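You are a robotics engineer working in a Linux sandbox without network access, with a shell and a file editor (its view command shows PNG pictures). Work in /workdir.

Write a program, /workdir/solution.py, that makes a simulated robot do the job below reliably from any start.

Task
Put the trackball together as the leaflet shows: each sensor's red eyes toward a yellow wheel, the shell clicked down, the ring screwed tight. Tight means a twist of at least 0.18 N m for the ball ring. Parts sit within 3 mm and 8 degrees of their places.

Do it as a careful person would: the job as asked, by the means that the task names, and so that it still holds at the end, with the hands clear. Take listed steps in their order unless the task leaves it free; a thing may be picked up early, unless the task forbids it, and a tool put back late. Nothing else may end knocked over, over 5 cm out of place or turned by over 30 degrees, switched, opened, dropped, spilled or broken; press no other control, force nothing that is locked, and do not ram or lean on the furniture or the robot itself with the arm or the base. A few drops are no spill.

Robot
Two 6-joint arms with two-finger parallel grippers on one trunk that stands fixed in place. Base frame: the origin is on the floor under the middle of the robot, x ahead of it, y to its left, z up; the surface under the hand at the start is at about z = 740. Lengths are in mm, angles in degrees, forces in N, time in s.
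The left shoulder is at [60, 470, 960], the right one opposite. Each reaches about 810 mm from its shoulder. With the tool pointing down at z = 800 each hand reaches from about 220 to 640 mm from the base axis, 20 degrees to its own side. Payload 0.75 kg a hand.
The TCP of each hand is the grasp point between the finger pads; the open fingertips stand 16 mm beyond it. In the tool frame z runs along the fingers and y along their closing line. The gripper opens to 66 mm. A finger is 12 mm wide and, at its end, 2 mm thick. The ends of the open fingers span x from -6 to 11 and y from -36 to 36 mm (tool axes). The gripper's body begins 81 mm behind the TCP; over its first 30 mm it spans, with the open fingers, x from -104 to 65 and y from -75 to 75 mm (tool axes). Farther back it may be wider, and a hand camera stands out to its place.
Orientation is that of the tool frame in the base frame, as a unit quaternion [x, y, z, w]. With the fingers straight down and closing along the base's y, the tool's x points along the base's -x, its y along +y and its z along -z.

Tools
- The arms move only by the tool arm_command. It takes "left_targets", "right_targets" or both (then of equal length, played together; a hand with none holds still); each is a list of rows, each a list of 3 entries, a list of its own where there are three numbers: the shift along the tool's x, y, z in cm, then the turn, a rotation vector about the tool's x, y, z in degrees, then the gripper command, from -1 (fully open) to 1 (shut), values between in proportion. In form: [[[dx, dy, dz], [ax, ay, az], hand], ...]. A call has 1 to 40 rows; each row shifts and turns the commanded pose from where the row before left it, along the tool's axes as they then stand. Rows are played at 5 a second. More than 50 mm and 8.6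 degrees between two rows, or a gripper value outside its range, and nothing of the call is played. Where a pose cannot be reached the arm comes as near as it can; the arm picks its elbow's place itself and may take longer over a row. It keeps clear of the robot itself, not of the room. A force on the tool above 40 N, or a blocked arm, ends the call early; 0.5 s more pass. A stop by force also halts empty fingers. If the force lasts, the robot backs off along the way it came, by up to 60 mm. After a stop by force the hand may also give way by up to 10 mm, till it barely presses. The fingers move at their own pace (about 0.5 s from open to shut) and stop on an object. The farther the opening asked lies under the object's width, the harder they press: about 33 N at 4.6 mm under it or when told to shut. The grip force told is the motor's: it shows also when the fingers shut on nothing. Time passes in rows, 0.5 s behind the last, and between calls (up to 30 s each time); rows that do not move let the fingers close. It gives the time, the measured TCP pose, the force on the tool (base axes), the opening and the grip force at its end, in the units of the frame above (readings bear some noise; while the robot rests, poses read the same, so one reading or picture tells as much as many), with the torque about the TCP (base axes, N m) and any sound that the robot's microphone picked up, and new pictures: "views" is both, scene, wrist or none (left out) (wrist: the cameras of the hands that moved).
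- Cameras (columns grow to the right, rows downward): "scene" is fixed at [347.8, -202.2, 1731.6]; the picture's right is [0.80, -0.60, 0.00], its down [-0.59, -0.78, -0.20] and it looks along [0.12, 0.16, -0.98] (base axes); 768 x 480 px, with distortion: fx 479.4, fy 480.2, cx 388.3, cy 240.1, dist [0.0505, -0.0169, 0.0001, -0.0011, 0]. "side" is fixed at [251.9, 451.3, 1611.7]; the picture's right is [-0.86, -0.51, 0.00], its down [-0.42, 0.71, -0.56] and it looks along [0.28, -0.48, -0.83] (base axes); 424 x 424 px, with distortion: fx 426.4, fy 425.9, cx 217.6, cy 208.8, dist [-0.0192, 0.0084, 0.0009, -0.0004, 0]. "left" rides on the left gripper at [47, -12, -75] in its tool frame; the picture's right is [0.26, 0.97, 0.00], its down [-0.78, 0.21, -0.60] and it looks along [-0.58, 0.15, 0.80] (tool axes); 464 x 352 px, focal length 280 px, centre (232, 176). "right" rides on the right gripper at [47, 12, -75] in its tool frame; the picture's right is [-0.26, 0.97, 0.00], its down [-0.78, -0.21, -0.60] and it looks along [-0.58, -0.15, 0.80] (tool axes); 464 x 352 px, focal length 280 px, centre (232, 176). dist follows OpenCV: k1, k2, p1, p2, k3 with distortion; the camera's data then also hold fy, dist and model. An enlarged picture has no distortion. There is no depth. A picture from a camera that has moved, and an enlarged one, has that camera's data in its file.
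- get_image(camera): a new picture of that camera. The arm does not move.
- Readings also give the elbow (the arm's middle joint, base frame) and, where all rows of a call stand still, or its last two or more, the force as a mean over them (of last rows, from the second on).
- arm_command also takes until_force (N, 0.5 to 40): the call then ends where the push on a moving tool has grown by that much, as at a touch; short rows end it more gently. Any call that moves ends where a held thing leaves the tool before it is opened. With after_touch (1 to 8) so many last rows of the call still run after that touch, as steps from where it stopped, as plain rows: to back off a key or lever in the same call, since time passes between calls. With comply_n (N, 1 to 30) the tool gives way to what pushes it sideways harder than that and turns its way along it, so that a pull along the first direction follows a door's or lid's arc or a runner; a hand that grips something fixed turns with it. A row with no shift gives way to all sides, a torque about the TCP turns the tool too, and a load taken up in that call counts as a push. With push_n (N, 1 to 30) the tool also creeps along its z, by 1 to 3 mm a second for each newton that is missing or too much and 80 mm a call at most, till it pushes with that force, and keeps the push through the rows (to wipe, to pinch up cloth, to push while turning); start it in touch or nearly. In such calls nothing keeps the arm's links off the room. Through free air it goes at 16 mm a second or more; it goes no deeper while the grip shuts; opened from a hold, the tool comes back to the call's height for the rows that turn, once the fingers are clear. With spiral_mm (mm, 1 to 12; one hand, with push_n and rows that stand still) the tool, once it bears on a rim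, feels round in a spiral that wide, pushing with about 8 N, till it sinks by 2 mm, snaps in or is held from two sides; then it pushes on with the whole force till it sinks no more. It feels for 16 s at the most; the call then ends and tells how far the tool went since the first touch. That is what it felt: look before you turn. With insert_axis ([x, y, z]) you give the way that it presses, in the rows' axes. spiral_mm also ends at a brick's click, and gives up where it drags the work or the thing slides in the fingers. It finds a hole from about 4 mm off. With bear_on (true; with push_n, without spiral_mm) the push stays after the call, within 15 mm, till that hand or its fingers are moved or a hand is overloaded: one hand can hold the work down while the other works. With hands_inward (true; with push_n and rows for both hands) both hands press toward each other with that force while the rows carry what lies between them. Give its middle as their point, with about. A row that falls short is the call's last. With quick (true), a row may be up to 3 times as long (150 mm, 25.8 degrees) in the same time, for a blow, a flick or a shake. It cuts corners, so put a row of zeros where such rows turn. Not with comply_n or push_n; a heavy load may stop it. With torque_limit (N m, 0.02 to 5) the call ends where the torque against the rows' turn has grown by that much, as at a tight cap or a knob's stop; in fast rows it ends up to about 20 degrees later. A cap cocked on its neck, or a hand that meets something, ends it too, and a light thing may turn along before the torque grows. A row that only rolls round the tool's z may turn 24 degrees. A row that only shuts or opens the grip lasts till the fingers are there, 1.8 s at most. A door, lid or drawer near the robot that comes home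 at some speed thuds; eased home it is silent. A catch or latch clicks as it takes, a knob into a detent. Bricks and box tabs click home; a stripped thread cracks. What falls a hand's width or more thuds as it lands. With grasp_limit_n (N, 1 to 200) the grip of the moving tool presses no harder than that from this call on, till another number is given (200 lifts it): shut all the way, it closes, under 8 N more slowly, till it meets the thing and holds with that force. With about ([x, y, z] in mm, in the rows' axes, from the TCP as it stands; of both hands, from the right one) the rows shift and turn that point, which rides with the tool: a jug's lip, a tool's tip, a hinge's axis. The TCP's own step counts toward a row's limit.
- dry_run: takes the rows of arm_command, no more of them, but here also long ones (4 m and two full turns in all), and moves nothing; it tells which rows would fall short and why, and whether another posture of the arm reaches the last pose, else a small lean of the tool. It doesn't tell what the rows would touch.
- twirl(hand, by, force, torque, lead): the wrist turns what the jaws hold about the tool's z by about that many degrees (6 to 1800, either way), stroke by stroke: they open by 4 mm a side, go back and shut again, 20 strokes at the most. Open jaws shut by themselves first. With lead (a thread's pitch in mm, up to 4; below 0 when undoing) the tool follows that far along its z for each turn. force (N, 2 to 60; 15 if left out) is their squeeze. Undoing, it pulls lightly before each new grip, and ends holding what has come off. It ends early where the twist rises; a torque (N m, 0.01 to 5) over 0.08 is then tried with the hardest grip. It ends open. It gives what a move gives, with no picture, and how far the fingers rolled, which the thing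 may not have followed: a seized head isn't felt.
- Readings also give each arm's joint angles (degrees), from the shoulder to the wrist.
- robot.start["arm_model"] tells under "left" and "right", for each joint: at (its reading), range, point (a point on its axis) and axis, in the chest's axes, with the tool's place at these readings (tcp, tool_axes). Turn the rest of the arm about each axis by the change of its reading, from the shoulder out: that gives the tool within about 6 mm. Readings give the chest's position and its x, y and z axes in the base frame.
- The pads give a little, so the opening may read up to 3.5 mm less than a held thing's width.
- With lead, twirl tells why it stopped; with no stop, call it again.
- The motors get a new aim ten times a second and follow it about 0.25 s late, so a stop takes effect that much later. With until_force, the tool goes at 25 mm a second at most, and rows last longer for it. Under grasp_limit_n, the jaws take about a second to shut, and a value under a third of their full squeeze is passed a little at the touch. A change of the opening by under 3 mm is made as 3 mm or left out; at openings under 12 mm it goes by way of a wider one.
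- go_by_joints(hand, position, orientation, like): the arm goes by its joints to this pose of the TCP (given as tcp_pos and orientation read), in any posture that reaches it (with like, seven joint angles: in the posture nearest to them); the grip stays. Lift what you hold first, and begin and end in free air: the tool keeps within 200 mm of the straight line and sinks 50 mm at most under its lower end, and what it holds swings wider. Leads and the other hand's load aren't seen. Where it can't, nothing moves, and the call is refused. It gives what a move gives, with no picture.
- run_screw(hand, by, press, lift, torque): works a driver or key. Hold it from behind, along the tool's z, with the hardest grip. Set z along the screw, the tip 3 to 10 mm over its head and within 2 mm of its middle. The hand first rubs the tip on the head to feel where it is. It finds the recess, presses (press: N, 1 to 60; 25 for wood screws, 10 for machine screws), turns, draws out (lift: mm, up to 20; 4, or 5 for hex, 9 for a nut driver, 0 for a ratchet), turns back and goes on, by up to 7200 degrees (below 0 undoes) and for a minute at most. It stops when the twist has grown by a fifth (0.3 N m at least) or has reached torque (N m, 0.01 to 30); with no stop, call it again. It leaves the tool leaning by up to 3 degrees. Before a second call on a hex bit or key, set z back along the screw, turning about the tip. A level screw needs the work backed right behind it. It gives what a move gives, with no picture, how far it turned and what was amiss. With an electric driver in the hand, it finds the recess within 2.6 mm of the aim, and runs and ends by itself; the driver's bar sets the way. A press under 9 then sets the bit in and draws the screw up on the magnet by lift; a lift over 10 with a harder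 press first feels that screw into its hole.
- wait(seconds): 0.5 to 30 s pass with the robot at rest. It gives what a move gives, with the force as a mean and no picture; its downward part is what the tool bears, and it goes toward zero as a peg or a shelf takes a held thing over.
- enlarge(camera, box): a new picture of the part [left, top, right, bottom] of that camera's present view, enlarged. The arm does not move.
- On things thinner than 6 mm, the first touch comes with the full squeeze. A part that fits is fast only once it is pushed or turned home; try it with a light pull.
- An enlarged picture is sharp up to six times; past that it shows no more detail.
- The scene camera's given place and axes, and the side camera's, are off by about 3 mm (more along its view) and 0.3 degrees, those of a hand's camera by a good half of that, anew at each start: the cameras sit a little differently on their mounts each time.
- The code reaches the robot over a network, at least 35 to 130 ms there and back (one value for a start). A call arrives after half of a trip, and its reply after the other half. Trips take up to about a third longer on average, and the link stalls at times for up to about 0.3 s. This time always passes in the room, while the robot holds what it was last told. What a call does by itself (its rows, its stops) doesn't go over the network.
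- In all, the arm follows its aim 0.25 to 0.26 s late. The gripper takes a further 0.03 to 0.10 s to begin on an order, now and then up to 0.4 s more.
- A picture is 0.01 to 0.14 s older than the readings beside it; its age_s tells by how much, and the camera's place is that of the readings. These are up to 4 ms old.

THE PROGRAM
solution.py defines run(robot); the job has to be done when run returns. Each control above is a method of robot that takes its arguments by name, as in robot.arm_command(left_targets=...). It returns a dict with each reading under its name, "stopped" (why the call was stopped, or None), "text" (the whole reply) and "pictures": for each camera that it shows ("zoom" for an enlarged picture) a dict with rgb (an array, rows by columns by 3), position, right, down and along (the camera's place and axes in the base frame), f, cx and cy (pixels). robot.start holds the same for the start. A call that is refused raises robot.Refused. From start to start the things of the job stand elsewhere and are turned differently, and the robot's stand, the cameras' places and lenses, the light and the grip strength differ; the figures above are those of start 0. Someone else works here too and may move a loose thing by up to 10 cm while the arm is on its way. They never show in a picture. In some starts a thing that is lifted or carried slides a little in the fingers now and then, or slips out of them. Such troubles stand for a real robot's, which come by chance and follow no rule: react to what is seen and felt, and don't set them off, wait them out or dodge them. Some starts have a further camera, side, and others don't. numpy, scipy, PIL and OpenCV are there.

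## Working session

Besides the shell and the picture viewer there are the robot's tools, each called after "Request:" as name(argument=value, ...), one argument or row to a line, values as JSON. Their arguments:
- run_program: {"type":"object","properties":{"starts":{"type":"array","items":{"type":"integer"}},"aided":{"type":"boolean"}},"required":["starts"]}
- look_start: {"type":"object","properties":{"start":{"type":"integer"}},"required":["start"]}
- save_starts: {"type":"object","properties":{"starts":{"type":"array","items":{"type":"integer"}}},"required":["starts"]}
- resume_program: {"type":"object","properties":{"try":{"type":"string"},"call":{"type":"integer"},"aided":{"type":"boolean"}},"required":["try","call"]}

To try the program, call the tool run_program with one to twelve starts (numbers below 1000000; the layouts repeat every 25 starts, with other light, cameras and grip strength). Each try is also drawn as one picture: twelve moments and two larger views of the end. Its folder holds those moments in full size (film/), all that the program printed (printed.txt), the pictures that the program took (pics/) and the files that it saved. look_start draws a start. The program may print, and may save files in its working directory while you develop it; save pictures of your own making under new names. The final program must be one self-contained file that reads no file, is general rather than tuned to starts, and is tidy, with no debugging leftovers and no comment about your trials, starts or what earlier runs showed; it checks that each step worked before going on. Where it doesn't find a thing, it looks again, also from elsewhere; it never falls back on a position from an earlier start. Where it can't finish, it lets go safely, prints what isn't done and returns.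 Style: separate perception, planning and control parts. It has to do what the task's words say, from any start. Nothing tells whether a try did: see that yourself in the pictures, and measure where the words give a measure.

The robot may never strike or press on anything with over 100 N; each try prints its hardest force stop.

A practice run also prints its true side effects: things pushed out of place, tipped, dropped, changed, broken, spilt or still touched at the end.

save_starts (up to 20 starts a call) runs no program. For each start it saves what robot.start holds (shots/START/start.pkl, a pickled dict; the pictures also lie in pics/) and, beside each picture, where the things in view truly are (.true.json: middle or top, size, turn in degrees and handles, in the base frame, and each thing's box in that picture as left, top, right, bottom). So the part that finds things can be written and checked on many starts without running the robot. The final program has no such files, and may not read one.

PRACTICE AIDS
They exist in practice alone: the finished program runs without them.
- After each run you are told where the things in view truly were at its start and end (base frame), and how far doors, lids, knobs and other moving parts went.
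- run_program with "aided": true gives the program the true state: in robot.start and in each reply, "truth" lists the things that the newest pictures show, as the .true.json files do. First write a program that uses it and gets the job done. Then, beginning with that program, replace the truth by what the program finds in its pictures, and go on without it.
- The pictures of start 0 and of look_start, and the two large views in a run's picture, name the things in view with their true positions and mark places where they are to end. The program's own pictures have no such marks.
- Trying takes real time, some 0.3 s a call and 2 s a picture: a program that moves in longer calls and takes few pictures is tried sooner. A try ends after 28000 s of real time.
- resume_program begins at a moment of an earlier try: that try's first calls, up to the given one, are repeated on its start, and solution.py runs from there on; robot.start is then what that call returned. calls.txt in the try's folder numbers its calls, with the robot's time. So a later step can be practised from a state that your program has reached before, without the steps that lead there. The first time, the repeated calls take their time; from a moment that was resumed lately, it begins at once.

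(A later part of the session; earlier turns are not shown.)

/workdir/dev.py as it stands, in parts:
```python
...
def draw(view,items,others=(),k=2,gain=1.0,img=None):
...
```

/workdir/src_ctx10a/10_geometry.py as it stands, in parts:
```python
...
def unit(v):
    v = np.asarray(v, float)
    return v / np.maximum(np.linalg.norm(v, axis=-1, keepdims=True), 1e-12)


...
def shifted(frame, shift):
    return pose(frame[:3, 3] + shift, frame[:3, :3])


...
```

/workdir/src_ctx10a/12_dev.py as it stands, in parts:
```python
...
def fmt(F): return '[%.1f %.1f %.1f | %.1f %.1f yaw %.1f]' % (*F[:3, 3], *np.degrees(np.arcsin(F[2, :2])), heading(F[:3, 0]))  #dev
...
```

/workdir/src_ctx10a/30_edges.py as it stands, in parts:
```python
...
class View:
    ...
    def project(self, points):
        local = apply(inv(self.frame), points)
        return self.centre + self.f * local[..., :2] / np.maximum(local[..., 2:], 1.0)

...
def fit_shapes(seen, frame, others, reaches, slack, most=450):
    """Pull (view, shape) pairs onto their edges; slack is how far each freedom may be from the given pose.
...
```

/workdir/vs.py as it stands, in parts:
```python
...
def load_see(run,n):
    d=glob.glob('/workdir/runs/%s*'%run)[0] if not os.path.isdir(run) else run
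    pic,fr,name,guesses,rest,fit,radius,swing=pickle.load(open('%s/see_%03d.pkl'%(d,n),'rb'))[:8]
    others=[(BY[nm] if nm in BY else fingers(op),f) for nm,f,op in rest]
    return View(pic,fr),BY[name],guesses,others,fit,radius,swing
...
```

View /workdir/v/see.jpg

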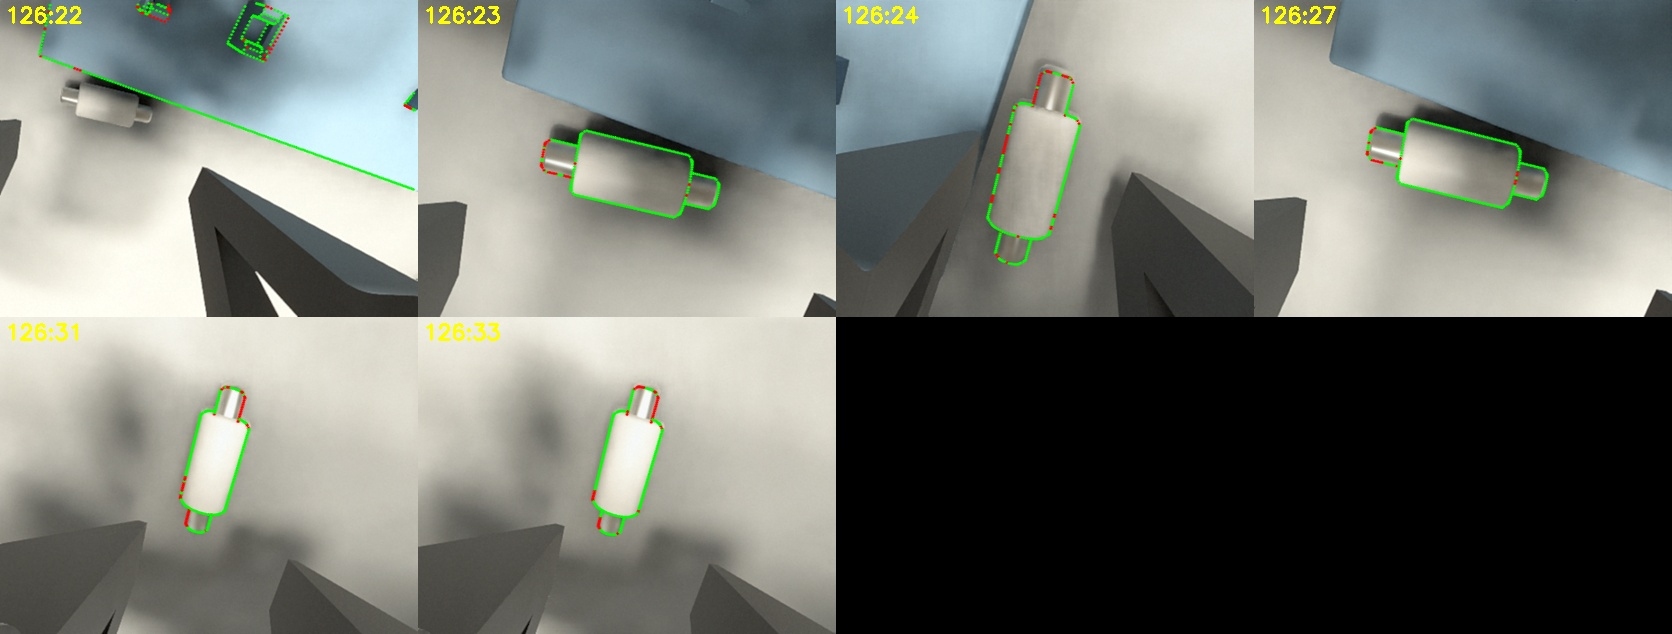

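```bash
cd /workdir && export OMP_NUM_THREADS=1 OPENBLAS_NUM_THREADS=1; cat vs.py; cat src/30_edges.py; grep -n "IDLER\|ENCODER" src/20_shapes.py
```

```text
from lab import *
BY={v[0]:k for k,v in KINDS.items()}
def load_see(run,n):
    d=glob.glob('/workdir/runs/%s*'%run)[0] if not os.path.isdir(run) else run
    pic,fr,name,guesses,rest,fit,radius,swing=pickle.load(open('%s/see_%03d.pkl'%(d,n),'rb'))[:8]
    others=[(BY[nm] if nm in BY else fingers(op),f) for nm,f,op in rest]
    return View(pic,fr),BY[name],guesses,others,fit,radius,swing
if __name__=='__main__':
    run=sys.argv[1]; ims=[]
    for n in map(int,sys.argv[2:]):
        v,sh,g,o,fit,r,sw=load_see(run,n)
        im=draw(v,[(sh,fit)],o,k=1.2,gain=1.3)
        cv2.putText(im,'%d'%n,(5,22),0,0.8,(0,255,255),2); ims.append(im)
    cols=min(3,len(ims)); 
    while len(ims)%cols: ims.append(np.zeros_like(ims[0]))
    cv2.imwrite('v/see.jpg',np.vstack([np.hstack(ims[i:i+cols]) for i in range(0,len(ims),cols)]))
# ----------------------------------------------------------------------------- perception: fitting shapes to edges

class View:
    """A picture with its pinhole camera; frame is the camera's pose in the axes that things are fitted in."""

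    def __init__(self, picture, frame=None):
        self.picture, self.rgb = picture, picture["rgb"]
        self.f, self.centre = picture["f"], np.array([picture["cx"], picture["cy"]]) - 0.5
        self.size = np.array(self.rgb.shape[1::-1])
        self.frame = camera_pose(picture) if frame is None else frame
        self.log = cv2.GaussianBlur(np.log(self.rgb.astype(np.float32) + DARK_LEVEL), (0, 0), 0.8)

    def project(self, points):
        local = apply(inv(self.frame), points)
        return self.centre + self.f * local[..., :2] / np.maximum(local[..., 2:], 1.0)

    def rays(self, pixels):
        plane = (np.asarray(pixels, float) - self.centre) / self.f
        return unit(np.concatenate([plane, np.ones_like(plane[..., :1])], -1)) @ self.frame[:3, :3].T

    def at_height(self, pixels, z):
        rays = self.rays(pixels)
        return self.frame[:3, 3] + rays * ((z - self.frame[2, 3]) / rays[..., 2:])

    def inside(self, pixels, margin=0):
        return ((pixels >= margin) & (pixels <= self.size - 1 - margin)).all(-1)

    def scale(self, point):
        """Pixels per millimetre at a point."""
        return self.f / max(apply(inv(self.frame), point)[2], 1.0)


def camera_pose(picture):
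    axes = np.array([picture["right"], picture["down"], picture["along"]], float).T
    return pose(picture["position"], Rotation.from_matrix(axes).as_matrix())


def sample(image, pixels):
    pixels = pixels.astype(np.float32)
    return cv2.remap(image, pixels[..., 0], pixels[..., 1], cv2.INTER_LINEAR, borderMode=cv2.BORDER_REPLICATE)


def first_hits(view, pixels, things):
    """Distance, thing, colour (nan: nothing) and normal that is seen at each pixel."""
    rays = view.rays(pixels)
    depth, owner = np.full(len(rays), np.inf), np.full(len(rays), -1)
    colour, normal = np.full((len(rays), 3), np.nan), np.zeros((len(rays), 3))
    for k, (shape, frame) in enumerate(things):
        d, which, n = shape.cast(apply(inv(frame), view.frame[:3, 3]), rays @ frame[:3, :3])
        nearer = d < depth
        depth[nearer], owner[nearer] = d[nearer], k
        colour[nearer], normal[nearer] = shape.colours[which[nearer]], n[nearer] @ frame[:3, :3].T
    return depth, owner, colour, normal


class Outline:
    """The edge points of a shape that a view should show, and the change of colour across each."""

    def __init__(self, view, shape, frame, others=(), most=900, margin=3.0):
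        self.view = view
        to_eye = apply(inv(frame), view.frame[:3, 3]) - shape.points
        facing = np.einsum("nkj,nj->nk", shape.sides, unit(to_eye)) > 0
        keep = np.where(shape.smooth, facing.sum(1) == 1, facing.any(1))
        keep &= view.inside(view.project(apply(frame, shape.points)), 3)
        index = np.flatnonzero(keep)
        index = index[np.linspace(0, len(index) - 1, min(len(index), 3 * most)).astype(int)]
        self.index, self.points, self.tangents = index, shape.points[index], shape.tangents[index]
        self.step, self.weight = np.zeros((len(index), 3)), np.ones(len(index))
        if not len(index):
            return
        pixels, normals = self.locate(frame)
        distance = np.linalg.norm(to_eye[index], axis=1)
        own = [(shape, frame)]
        eye = apply(inv(frame), view.frame[:3, 3])
        keep = shape.cast(eye, -unit(to_eye[index]))[0] > distance - 0.4
        for side in (-margin, 0, margin) if others else ():
            keep &= first_hits(view, pixels + side * normals, others)[0] > distance - 0.4
        (d0, _, c0, n0), (d1, _, c1, n1) = (first_hits(view, pixels + s * normals, own) for s in (-1.2, 1.2))
        step = np.log(c1 + DARK_LEVEL) - np.log(c0 + DARK_LEVEL)
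        same = np.abs(step).max(1) < 0.01
        keep &= ~(same & ((n0 * n1).sum(1) > 0.85)) & (np.isfinite(d0) | np.isfinite(d1))
        step = np.nan_to_num(step)
        known = np.linalg.norm(step, axis=1) > 0.6
        self.step = np.where(known[:, None], unit(step), 0.0)
        self.weight = np.where(same, 0.5, 1.0)
        keep = np.flatnonzero(keep)
        self.select(keep[np.linspace(0, len(keep) - 1, min(len(keep), most)).astype(int)])

    def select(self, keep):
        for name in ("index", "points", "tangents", "step", "weight"):
            setattr(self, name, getattr(self, name)[keep])

    def locate(self, frame):
        pixels = self.view.project(apply(frame, self.points))
        along = unit(self.view.project(apply(frame, self.points + 0.1 * self.tangents)) - pixels)
        return pixels, along[:, ::-1] * [-1, 1]

    def responses(self, frame, reach):
        """Edge strength along each point's normal, from -reach to reach pixels."""
        pixels, normals = self.locate(frame)
        offsets = np.arange(-reach - 1, reach + 2)
        line = pixels[:, None] + normals[:, None] * offsets[None, :, None]
        along = normals[:, None, ::-1] * [-1, 1]
        profile = sum(sample(self.view.log, line + s * along) for s in (-1.0, 0.0, 1.0)) / 3
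        slope = (profile[:, 2:] - profile[:, :-2]) / 2
        signed = np.einsum("nkc,nc->nk", slope, self.step)
        return np.where(self.step.any(1)[:, None], signed, np.linalg.norm(slope, axis=2))

    def crossings(self, frame, reach):
        """How far along each point's normal the strongest few edges cross it, and how much each of them counts."""
        strength = self.responses(frame, reach + 1)
        left, mid, right = strength[:, :-2], strength[:, 1:-1], strength[:, 2:]
        peaks = np.where((mid > left) & (mid >= right) & (mid > EDGE_LEVEL), mid, 0)
        fine = 0.5 * (left - right) / np.minimum(left - 2 * mid + right, -1e-6)
        best = np.argsort(-peaks, axis=1)[:, :KEEP]
        peaks, fine = np.take_along_axis(peaks, best, 1), np.take_along_axis(fine, best, 1)
        offsets = np.where(peaks > FAINT * peaks[:, :1], best - reach + np.clip(fine, -0.5, 0.5), 1e3)
        return offsets, self.weight[:, None] * np.minimum(peaks / 0.12, 1)

    def jacobian(self, frame):
        """Pixels along the normals per shift (mm) and turn (degrees) about the shape's origin."""
        normals, lever = self.locate(frame)[1], self.points @ frame[:3, :3].T
        local = apply(inv(self.view.frame), lever + frame[:3, 3])
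        pull = np.c_[normals, -(normals * local[:, :2]).sum(1) / local[:, 2]] * self.view.f / local[:, 2:]
        pull = pull @ self.view.frame[:3, :3].T
        return np.c_[pull, np.radians(np.cross(lever, pull))]


Fit = collections.namedtuple("Fit", "score count frame")


def best_step(jacobian, offsets, weights, away, slack, reach):
    """The small change of pose that lays most points on their edges, sought from many starts at once.

    Returns it with the pixels by which each point then misses its nearest edge.
    """
    prior = STRICT * weights[:, 0].sum() / np.square(slack)
    spread = np.linalg.inv(np.diag(2 / np.square(slack)) + jacobian.T @ jacobian / len(jacobian) * (WIDE / reach) ** 2)
    steps = SCATTER[:1 if reach <= 3 else None] @ np.linalg.cholesky(spread).T
    squares, points = np.einsum("ni,nj->nij", jacobian, jacobian).reshape(-1, 36), np.arange(len(jacobian))
    for width in WIDTHS:
        misses = (steps @ jacobian.T)[:, :, None] - offsets
        nearest = np.abs(misses).argmin(2)
        misses, counts = np.take_along_axis(misses, nearest[..., None], 2)[..., 0], weights[points, nearest]
        closeness = np.maximum(1 - (misses / width) ** 2, 0)
        merits = (counts * closeness ** 3).sum(1) - (away + steps) ** 2 @ prior
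        pulls, stiffness = counts * closeness ** 2, prior * width ** 2 / 3
        normal = (pulls @ squares).reshape(-1, 6, 6) + np.diag(stiffness)
        steps = steps - np.linalg.solve(normal, ((pulls * misses) @ jacobian + stiffness * (away + steps))[..., None])[..., 0]
        steps = steps[np.argsort(-merits)[:max(1, len(steps) // 2)]]
    return steps[0], np.abs((jacobian @ steps[0])[:, None] - offsets).min(1)


def fit_shapes(seen, frame, others, reaches, slack, most=450):
    """Pull (view, shape) pairs onto their edges; slack is how far each freedom may be from the given pose.

    Returns the share of the expected edges that were found, their number, and the pose.
    """
    guess = frame
    for reach in reaches:
        outlines = [Outline(view, shape, frame, others, most) for view, shape in seen]
        outlines = [outline for outline in outlines if len(outline.points) > 5]
        if not outlines:
            return Fit(0.0, 0, frame)
        jacobian, offsets, weights = map(np.concatenate, zip(*[(o.jacobian(frame), *o.crossings(frame, reach)) for o in outlines]))
        away = np.r_[frame[:3, 3] - guess[:3, 3], turn_of(frame[:3, :3] @ guess[:3, :3].T)]
        step, misses = best_step(jacobian, offsets, weights + 1e-3, away, slack, reach)
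        frame = pose(frame[:3, 3] + step[:3], turn(step[3:]) @ frame[:3, :3])
    return Fit(np.average(misses < 1.0, weights=np.concatenate([o.weight for o in outlines])), int((misses < 1.0).sum()), frame)


def edge_votes(outline, frame, radius, stride):
    """How well the outline meets edges when it is slid over the picture by up to radius pixels."""
    small = cv2.resize(cv2.GaussianBlur(outline.view.log, (0, 0), 0.6 * stride), None, fx=1 / stride, fy=1 / stride,
                       interpolation=cv2.INTER_AREA)
    reach = int(radius / stride)
    pad = reach + 2
    gy, gx = (np.pad(g, ((pad, pad), (pad, pad), (0, 0))) for g in np.gradient(small, axis=(0, 1)))
    votes = np.zeros((2 * reach + 1, 2 * reach + 1), np.float32)
    pixels, normals = outline.locate(frame)
    seen = outline.view.inside(pixels)
    for pixel, (nx, ny), step, weight in zip(pixels[seen], normals[seen], outline.step[seen], outline.weight[seen]):
        u, v = np.round((pixel + 0.5) / stride - 0.5).astype(int) + 2
        window = np.s_[v:v + 2 * reach + 1, u:u + 2 * reach + 1]
        mix = (step if step.any() else np.full(3, 0.58)).astype(np.float32)
        ax, ay = gx[window] @ mix, gy[window] @ mix
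        across = ax * nx + ay * ny
        across = across if step.any() else np.abs(across)
        votes += weight * np.maximum(across - np.abs(ay * nx - ax * ny), 0) / (np.hypot(ax, ay) + 0.06)
    return votes / max(outline.weight.sum(), 1.0), reach


def matches(view, shape, guesses, others, radius, slack, swing=False):
    """Fits of a shape to the likeliest places in a view, up to radius mm from the guessed poses; the best is first.

    With swing a guess is turned about the camera, as when the camera's direction is in doubt; else it is shifted.
    """
    eye, peaks = view.frame[:3, 3], []
    for guess in guesses:
        outline = Outline(view, shape, guess, others, most=220)
        if len(outline.index) < 8:
            continue
        middle = apply(guess, outline.points.mean(0))
        reach = radius * view.scale(middle)
        stride = int(np.clip(np.ceil(reach / 30), 2, 4))
        votes, half = edge_votes(outline, guess, reach, stride)
        for v, u in np.argwhere((votes == ndimage.maximum_filter(votes, 5)) & (votes > 0.7 * votes.max())):
            ray = view.rays(view.project(middle) + (np.array([u, v]) - half) * stride)
            swung = swivel(eye, turn_of(turn_between(middle - eye, ray)))
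            peaks.append((votes[v, u], swung @ guess if swing else shifted(guess, apply(swung, middle) - middle)))
    peaks.sort(key=lambda peak: -peak[0])
    fits = [fit_shapes([(view, shape)], start, others, REACHES, slack)
            for votes, start in peaks[:3 + len(guesses) // 3] if votes > 0.7 * peaks[0][0]]
    return sorted(fits, key=lambda fit: -fit.score) or [Fit(0.0, 0, guesses[0])]


def board_matches(view, guesses, others, radius, stride=3):
    """Fits of the sensor, begun where its board covers the most green that no other thing accounts for.

    The board is seen at a flat angle, so each guess keeps its lean nearly, and the best fit is polished from several leans.
    """
    eye, peaks = view.frame[:3, 3], []
    pixels = np.stack(np.meshgrid(*(np.arange(0, size, stride) for size in view.size)), -1).reshape(-1, 2)
    rays, log = view.rays(pixels), view.log[::stride, ::stride]
    depth, _, colours, _ = first_hits(view, pixels, others)
    green = 2 * ramp(log[..., 1] - np.maximum(log[..., 0], log[..., 2]), 0.02, 0.16) - 1
    green = np.minimum(green, np.where((colours == GREEN).all(1), 0.1, 1).reshape(green.shape)).astype(np.float32)
    dark = (2 * ramp(log.mean(-1) - np.median(log), -0.2, -0.6) - 1).astype(np.float32)
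    for guess in guesses:
        reach = int(radius * view.scale(guess[:3, 3]) / stride)
        distance, solid, _ = BARE_SENSOR.cast(apply(inv(guess), eye), rays @ guess[:3, :3])
        solid = np.where(distance < depth, solid, -1).reshape(green.shape)
        votes = sum(share * cv2.matchTemplate(np.pad(cue, reach), (solid == k).astype(np.float32), cv2.TM_CCORR)
                    for k, share, cue in ((0, 1.0, green), (1, 0.3, dark)))
        v, u = np.unravel_index(votes.argmax(), votes.shape)
        ray = view.rays(view.project(guess[:3, 3]) + (np.array([u, v]) - reach) * stride)
        peaks.append((votes.max(), pose(eye + ray * np.linalg.norm(guess[:3, 3] - eye), guess[:3, :3])))
    peaks.sort(key=lambda peak: -peak[0])
    slack = (0.6 * radius,) * 3 + (2.5, 2.5, 3 + 0.4 * radius)
    fits = [fit_shapes([(view, SENSOR)], start, others, REACHES[1:], slack) for _, start in peaks[:3]]
    best = max(fits, key=lambda fit: fit.count).frame
    starts = [shifted(best @ swivel(12 * Z, Y * lean), depth * unit(best[:3, 3] - eye)) for lean in (-4, 0, 4) for depth in (-2, 2)]
    return fits + [fit_shapes([(view, SENSOR)], start, others, (4, 3), (3,) * 6) for start in starts]


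def ramp(values, zero, one):
    return np.clip((values - zero) / (one - zero), 0, 1)


def tint(colours):
    log = np.log(np.asarray(colours, float) + DARK_LEVEL)
    return log - log.mean(-1, keepdims=True)


def likeness(view, shape, frame, others=()):
    """The least share, over the shape's colours, of its surface in view that has about the right tint."""
    corners = np.clip(view.project(apply(frame, shape.corners)), 0, view.size - 1)
    pixels = spots(*np.linspace(corners.min(0), corners.max(0), 45).T)
    _, owner, colours, _ = first_hits(view, pixels, [(shape, frame), *others])
    if (owner == 0).sum() < 30:
        return 0.0
    misses, vividness = tint(sample(view.rgb, pixels[None])[0]) - tint(colours), np.linalg.norm(tint(colours), axis=1)
    cast = np.clip(np.median(misses[vividness < 0.1], 0), -0.2, 0.2) if (vividness < 0.1).sum() > 30 else 0.0
    right = np.linalg.norm(misses - cast, axis=1) < 0.17 + 0.5 * vividness
    groups = [(colours == colour).all(1) & (owner == 0) for colour in np.unique(colours[owner == 0], axis=0)]
    return min(right[group].mean() for group in groups if group.sum() > 0.05 * (owner == 0).sum())
62:ENCODER_SEATS = [flat(-13.1, 34.55, 20, 0), flat(21.93, -0.48, 20, 90)]
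63:IDLER_SEAT = flat(-15.6, -2.98, 20, -45)
64:SENSOR_SEATS = [seat @ pose((-32.62, 0, 0)) for seat in ENCODER_SEATS]
80:    for seat in ENCODER_SEATS:
84:    return solids + placed(idler_cradles(-12.05, 0, WHITE), IDLER_SEAT)
130:ENCODER = Shape([rod((-26, 26), 3.04, 0.8, STEEL), rod((-9.4, 19), 6, 0.75, RUBBER), prism(0, (-22.52, -19.86), circle(10.02, 40), YELLOW)], 0.4)
131:IDLER = Shape([rod((-17.5, 17.5), 3, 0.8, STEEL), rod((-11.1, 11.1), 6.07, 0.8, STEEL)], 0.4)
```

```bash
cd /workdir && export OMP_NUM_THREADS=1 OPENBLAS_NUM_THREADS=1; cat > t3.py <<'EOF'
from vs import *
ims=[]
for n in (24,31):
    v,sh,g,o,fit,r,sw=load_see('046_start126',n)
    eye=v.frame[:3,3]; d=unit(fit[:3,3]-eye)
    up=shifted(fit,d*(746.07-fit[2,3])/d[2])
    print(n,fmt(fit),np.linalg.norm(fit[:3,3]-eye))
    f2=fit_shapes([(v,sh)],up,o,(6,3),(5,5,0.3,1,1,5)); print(fmt(f2.frame),f2.score,f2.count)
    for F in (None,fit,f2.frame):
        im=draw(v,[(sh,F)] if F is not None else [],o,k=2.0,gain=1.0)
        c=v.project(fit[:3,3])*2; x0=int(max(0,c[0]-200)); y0=int(max(0,c[1]-270)); ims.append(im[y0:y0+540,x0:x0+400])
cv2.imwrite('v/see.jpg',np.vstack([np.hstack(ims[:3]),np.hstack(ims[3:])]))
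EOF
python t3.py
```

```text
24 [382.4 279.6 741.6 | 1.8 -0.2 yaw 96.7] 119.65726565041281
[382.4 278.3 745.9 | 1.8 -0.2 yaw 96.8] 0.6885245901639344 174
31 [301.8 236.6 738.2 | 1.1 0.6 yaw 0.5] 157.34109221506432
[298.8 235.5 746.1 | 0.8 0.5 yaw 1.5] 0.483402489626556 124
```

View /workdir/v/see.jpg

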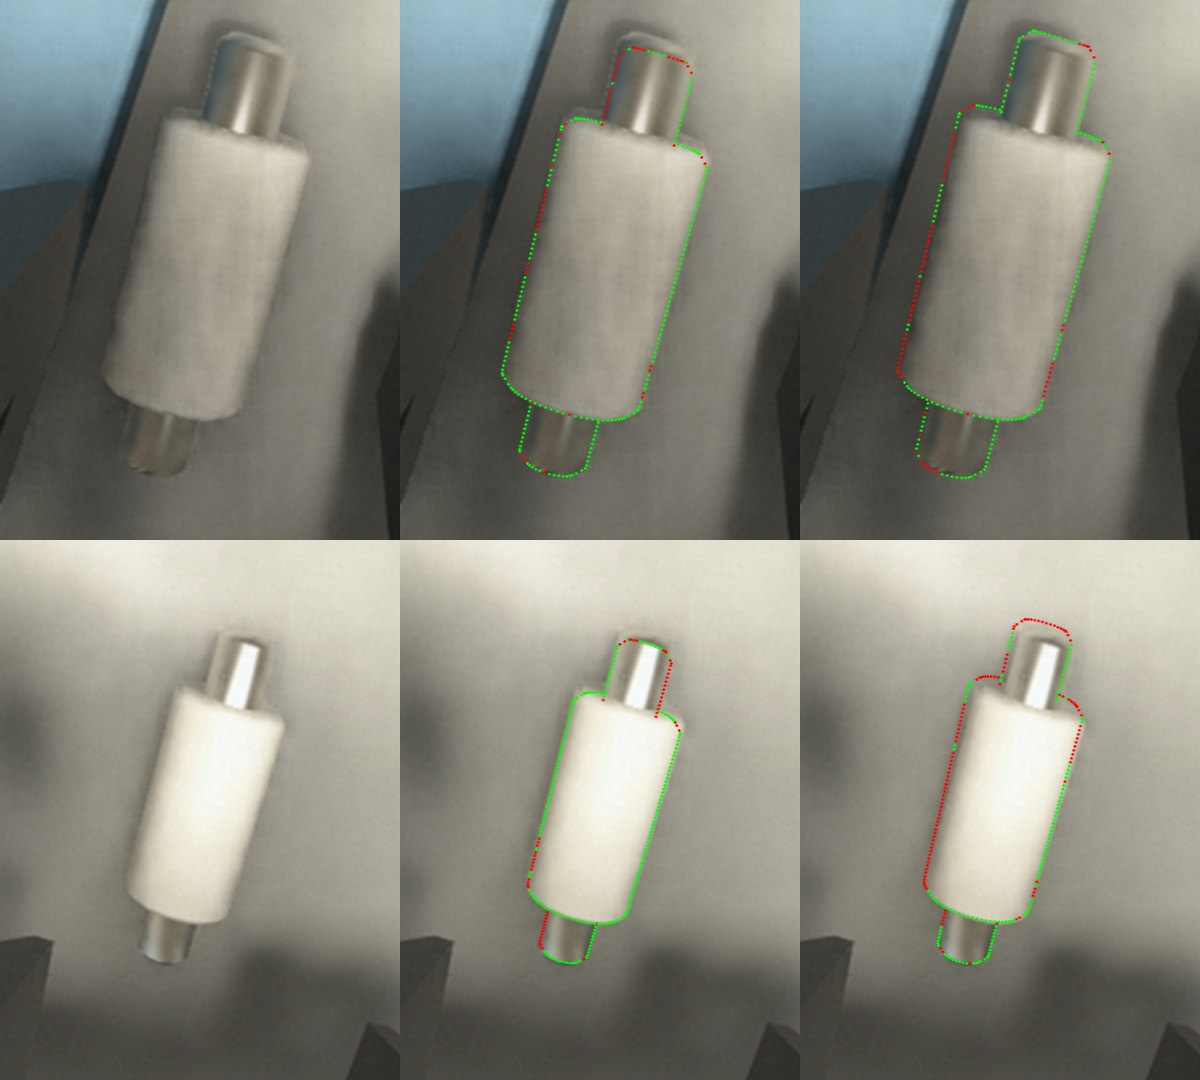

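```bash
cd /workdir && export OMP_NUM_THREADS=1 OPENBLAS_NUM_THREADS=1; grep -v "sink\|base \[" runs/046_start116/log.txt | awk '$1>=325 && $1<=660' | cut -c1-260
```

```text
 325    down (-0.32 0.19 -0.25 | 0.4 -0.1 -0.3)
 330   see#37 base r12 s0.72 l0.69 /2 n335 (0.47 -0.10 -0.04 | -0.0 -0.2 -0.1)
 330   see#38 sensor r4 s0.69 l0.82 /7 n324 (0.34 0.08 0.11 | -0.2 2.2 -0.1)
 339   see#39 roller holder r16 s0.82 l0.98 /1 n360 (-3.10 -3.22 -0.32 | 0.0 -0.3 0.0)
 339   see#40 sensor r18 s0.81 l0.88 /9 n354 (-3.34 -7.31 0.82 | -5.6 -0.0 178.7)
 339 pick sensor left [466.3 164.7 762.8 | -3.6 -0.0 yaw -91.2] cost 2 w 24.0 36 prog 1 tilt 4
 341   see#41 sensor r6 s0.68 l0.82 /7 n301 (0.03 0.47 0.41 | 0.3 1.0 -0.2)
 346    settled 2 (-0.02 0.22 0.24 | 0.1 0.3 0.2)
 351    at (-0.74 1.62 0.18 | -0.2 0.1 0.1)
 353    width 22.8
 356    lifted [-2.36  1.67 -5.19] [ 2.  -0.8 -7.3]
 356   see#42 sensor r5 s0.68 l0.79 /9 n307 (0.18 -0.05 0.90 | -0.8 0.6 -0.3)
 356 seat sensor left
 376   see#43 base r12 s0.87 l0.86 /2 n388 (-0.63 0.25 -1.13 | 0.2 -0.1 -0.2)
 378   see#44 base r12 s0.81 l0.87 /2 n369 (-0.65 0.33 0.84 | 0.3 0.1 0.1)
 378   see#45 sensor r5 s0.81 l0.93 /9 n356 (0.13 -0.06 -0.04 | -0.4 -1.1 0.1)
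 383    settled 2 (-0.23 0.06 -0.05 | 0.2 -0.0 -0.0)
 391    down (-0.24 -0.39 -0.18 | -0.1 -0.0 -0.1)
 396   see#46 base r12 s0.77 l0.82 /3 n353 (0.53 -0.55 -0.64 | -0.2 0.0 -0.2)
 396   see#47 sensor r4 s0.74 l0.93 /7 n322 (0.43 -0.16 0.11 | -0.3 2.5 0.2)
 412   see#48 base r12 s0.83 l0.97 /2 n374 (1.15 1.74 0.04 | -0.5 0.3 0.1)
 412   see#49 encoder roller r4 s0.93 l0.57 /1 n396 (0.46 -0.39 0.13 | -0.2 0.1 0.2)
 412   see#50 encoder roller r4 s0.74 l0.74 /2 n266 (0.02 0.20 -0.06 | 0.5 -0.7 0.2)
 412   see#51 idler roller r4 s0.99 l1.00 /3 n185 (-0.25 0.30 -1.89 | 0.9 1.7 -0.2)
 412   see#52 sensor r4 s0.75 l0.62 /7 n352 (1.52 -0.81 1.12 | -1.1 0.5 0.5)
 412   see#53 sensor r4 s1.00 l1.00 /7 n14 (0.73 -0.17 -3.04 | -0.0 0.5 0.2)
 412   see#54 sensor r12 s1.00 l1.00 /9 n6 (0.97 -0.49 0.02 | 0.1 -0.2 -178.5)
 420   see#55 base r12 s0.76 l0.72 /1 n347 (-1.18 0.13 0.39 | 0.4 -0.2 -0.1)
 420   see#56 sensor r4 s0.88 l0.96 /7 n353 (0.26 -0.32 0.52 | 0.5 0.2 0.3)
 434   see#57 base r30 s0.77 l0.56 /5 n360 (2.83 -1.88 -2.45 | -0.5 -0.1 -2.4)
 437   see#58 base r12 s0.85 l0.94 /1 n382 (-0.16 -0.10 0.04 | 0.2 0.3 0.0)
 446   see#59 shell r18 s0.94 l1.00 /4 n274 (5.03 8.02 -0.16 | 1.6 -5.5 -0.3)
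 446 pick shell right [472.4 -129.7 747.6 | 5.5 1.6 yaw -55.4] cost 3 w 45.4 58 prog 1 tilt 6
 448   see#60 shell r6 s0.93 l1.00 /1 n267 (0.39 0.16 0.24 | 0.2 -0.4 0.0)
 450    settled 1 (0.04 -0.68 1.33 | -0.0 0.1 -0.2)
 454    at (-0.26 0.21 -0.45 | -0.4 -0.1 -0.0)
 455    width 43.7
 458    lifted [-0.45 -1.05 -3.25] [-1.  -1.8 -4.9]
 458   see#61 shell r5 s0.89 l1.00 /1 n227 (0.25 -0.12 -0.17 | -0.1 -0.1 -0.1)
 458 seat shell right
 462 Setback: the right arm was stopped in row 1 (right hand): the held thing left the tool; the commanded pose is now the measured one.
 471 survey scene shell(467 -132 748;-55)4.5 base(286 33 740;-105)1.7 leaflet(686 26 740;-98)2.0 roller h(474 214 739;-99)1.9 shell ho(523 -205 739;-97)2.9 ball(551 -282 768;1)2.5 ring(435 -290 749;8)2.0 sensor(499 154 762;80)0.5 sensor(431 166 762;60)0.4
 483   see#62 base r30 s0.81 l0.73 /3 n369 (-3.08 5.43 0.21 | 0.0 -0.1 -0.3)
 485   see#63 base r12 s0.88 l0.73 /2 n398 (-0.68 -0.12 -0.04 | -0.1 0.2 0.2)
 494   see#64 shell r18 s0.95 l1.00 /3 n284 (2.37 7.00 -0.41 | 1.4 -6.0 -0.0)
 494 pick shell right [474.5 -130.1 747.8 | 6.0 1.4 yaw -54.6] cost 3 w 45.4 58 prog 1 tilt 6
 496   see#65 shell r6 s0.92 l1.00 /1 n261 (0.16 0.14 -0.01 | 0.1 -0.3 -0.0)
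 503    settled 3 (-0.43 -0.06 -1.20 | -0.1 -0.0 0.0)
 506    at (-0.23 -0.19 -0.30 | -0.2 0.0 -0.1)
 507    width 43.7
 510    lifted [-1.03 -1.54 -3.98] [ 1.6  1.  -5.1]
 510   see#66 shell r5 s0.91 l1.00 /1 n238 (-0.02 -0.20 -0.25 | 0.1 -0.2 -0.0)
 510 seat shell right
 521   see#67 shell r5 s0.85 l1.00 /1 n222 (0.04 -0.04 -0.16 | -0.2 0.1 -0.2)
 531    settled 5 (-0.29 -0.45 -0.87 | 0.2 -0.1 0.0)
 534    down (-1.70 -0.52 7.12 | -0.2 0.5 -0.0)
 535   see#68 shell r5 s0.88 l1.00 /2 n230 (0.41 -0.02 -2.63 | -0.1 -1.9 -2.4)
 544    settled 4 (0.16 0.13 1.14 | -0.2 0.1 0.1)
 551    down (-0.84 -0.16 0.89 | -0.1 0.4 -0.1)
 552       press 6 (0.02 -0.10 0.20 | 0.0 0.0 -0.0) [-0.9 -1.9 11.1]
 553       press 8 (-0.20 -0.14 0.39 | -0.1 -0.1 -0.0) [ 1.   0.9 15.6]
 555       press 10 (-0.29 -0.22 0.39 | 0.1 -0.1 0.0) [ 2.   4.3 17.6]
 556    SOUND ['heard: snap']
 556       press 12 (-0.33 0.12 1.49 | -0.1 -0.1 -0.0) [-2.4 -5.  18.1]
 561   see#69 shell r12 s0.92 l1.00 /1 n268 (-0.09 0.17 -0.26 | -0.2 -0.2 -0.2)
 572   see#70 shell holder r16 s0.87 l0.94 /3 n208 (-6.66 4.07 -1.07 | 1.5 -0.5 -0.2)
 572   see#71 ball r18 s0.85 l0.86 /2 n92 (3.30 3.26 1.39 | -0.0 0.0 -0.0)
 572 pick ball right [554.6 -279.1 769.6 | 0.0 -0.0 yaw 0.8] cost 0 w 38.1 54 prog 1 tilt 0
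 574   see#72 ball r6 s0.94 l0.79 /3 n107 (-1.38 -0.02 4.50 | 0.0 0.0 -0.0)
 578    settled 2 (-0.32 0.40 -0.30 | -0.1 -0.0 0.1)
 585    at (2.06 -0.56 4.02 | -0.0 0.4 0.1)
 586    width 36.3
 589    lifted [ 0.1   0.15 -2.35] [ 0.8  0.2 -4.9]
 589   see#73 ball r5 s0.76 l0.72 /1 n87 (2.88 -0.21 3.43 | 0.0 -0.0 0.0)
 589 seat ball right
 598   see#74 shell r12 s0.90 l1.00 /4 n117 (4.02 1.80 1.12 | -0.6 -0.5 0.4)
 600   see#75 shell r12 s0.94 l1.00 /4 n109 (-0.19 -0.11 0.11 | 0.1 0.3 0.1)
 600   see#76 ball r5 s0.75 l0.81 /3 n85 (-0.18 0.17 0.67 | 0.0 -0.0 -0.0)
 600 Setback: the ball cannot be seated as it is held.
 611 survey scene shell(285 33 748;-105)3.6 leaflet(686 26 740;-98)2.0 roller h(474 214 739;-99)1.9 shell ho(523 -205 740;-97)6.5 ring(435 -291 749;8)2.0 ring(543 -278 747;5)0.5 sensor(552 -282 762;140)0.6 sensor(499 155 762;80)0.5 sensor(424 165 762;80)0.4
 611 lay down ball [293.8 -237.0 752.8 | 0.0 -0.0 yaw -180.0]
 646   see#77 shell r30 s0.91 l1.00 /4 n239 (-2.31 7.23 0.27 | -0.1 -0.1 0.5)
 655   see#78 ball r18 s0.94 l0.90 /2 n102 (-2.01 0.57 -1.94 | 0.0 0.0 0.0)
 655 pick ball right [294.0 -235.0 755.6 | -0.2 0.2 yaw -0.0] cost 0 w 38.1 54 prog 1 tilt 0
 657   see#79 ball r6 s0.89 l0.82 /2 n101 (-1.04 0.67 2.25 | 0.0 0.0 -0.0)
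 659    settled 1 (0.36 -0.08 0.17 | -0.0 -0.2 -0.0)
```

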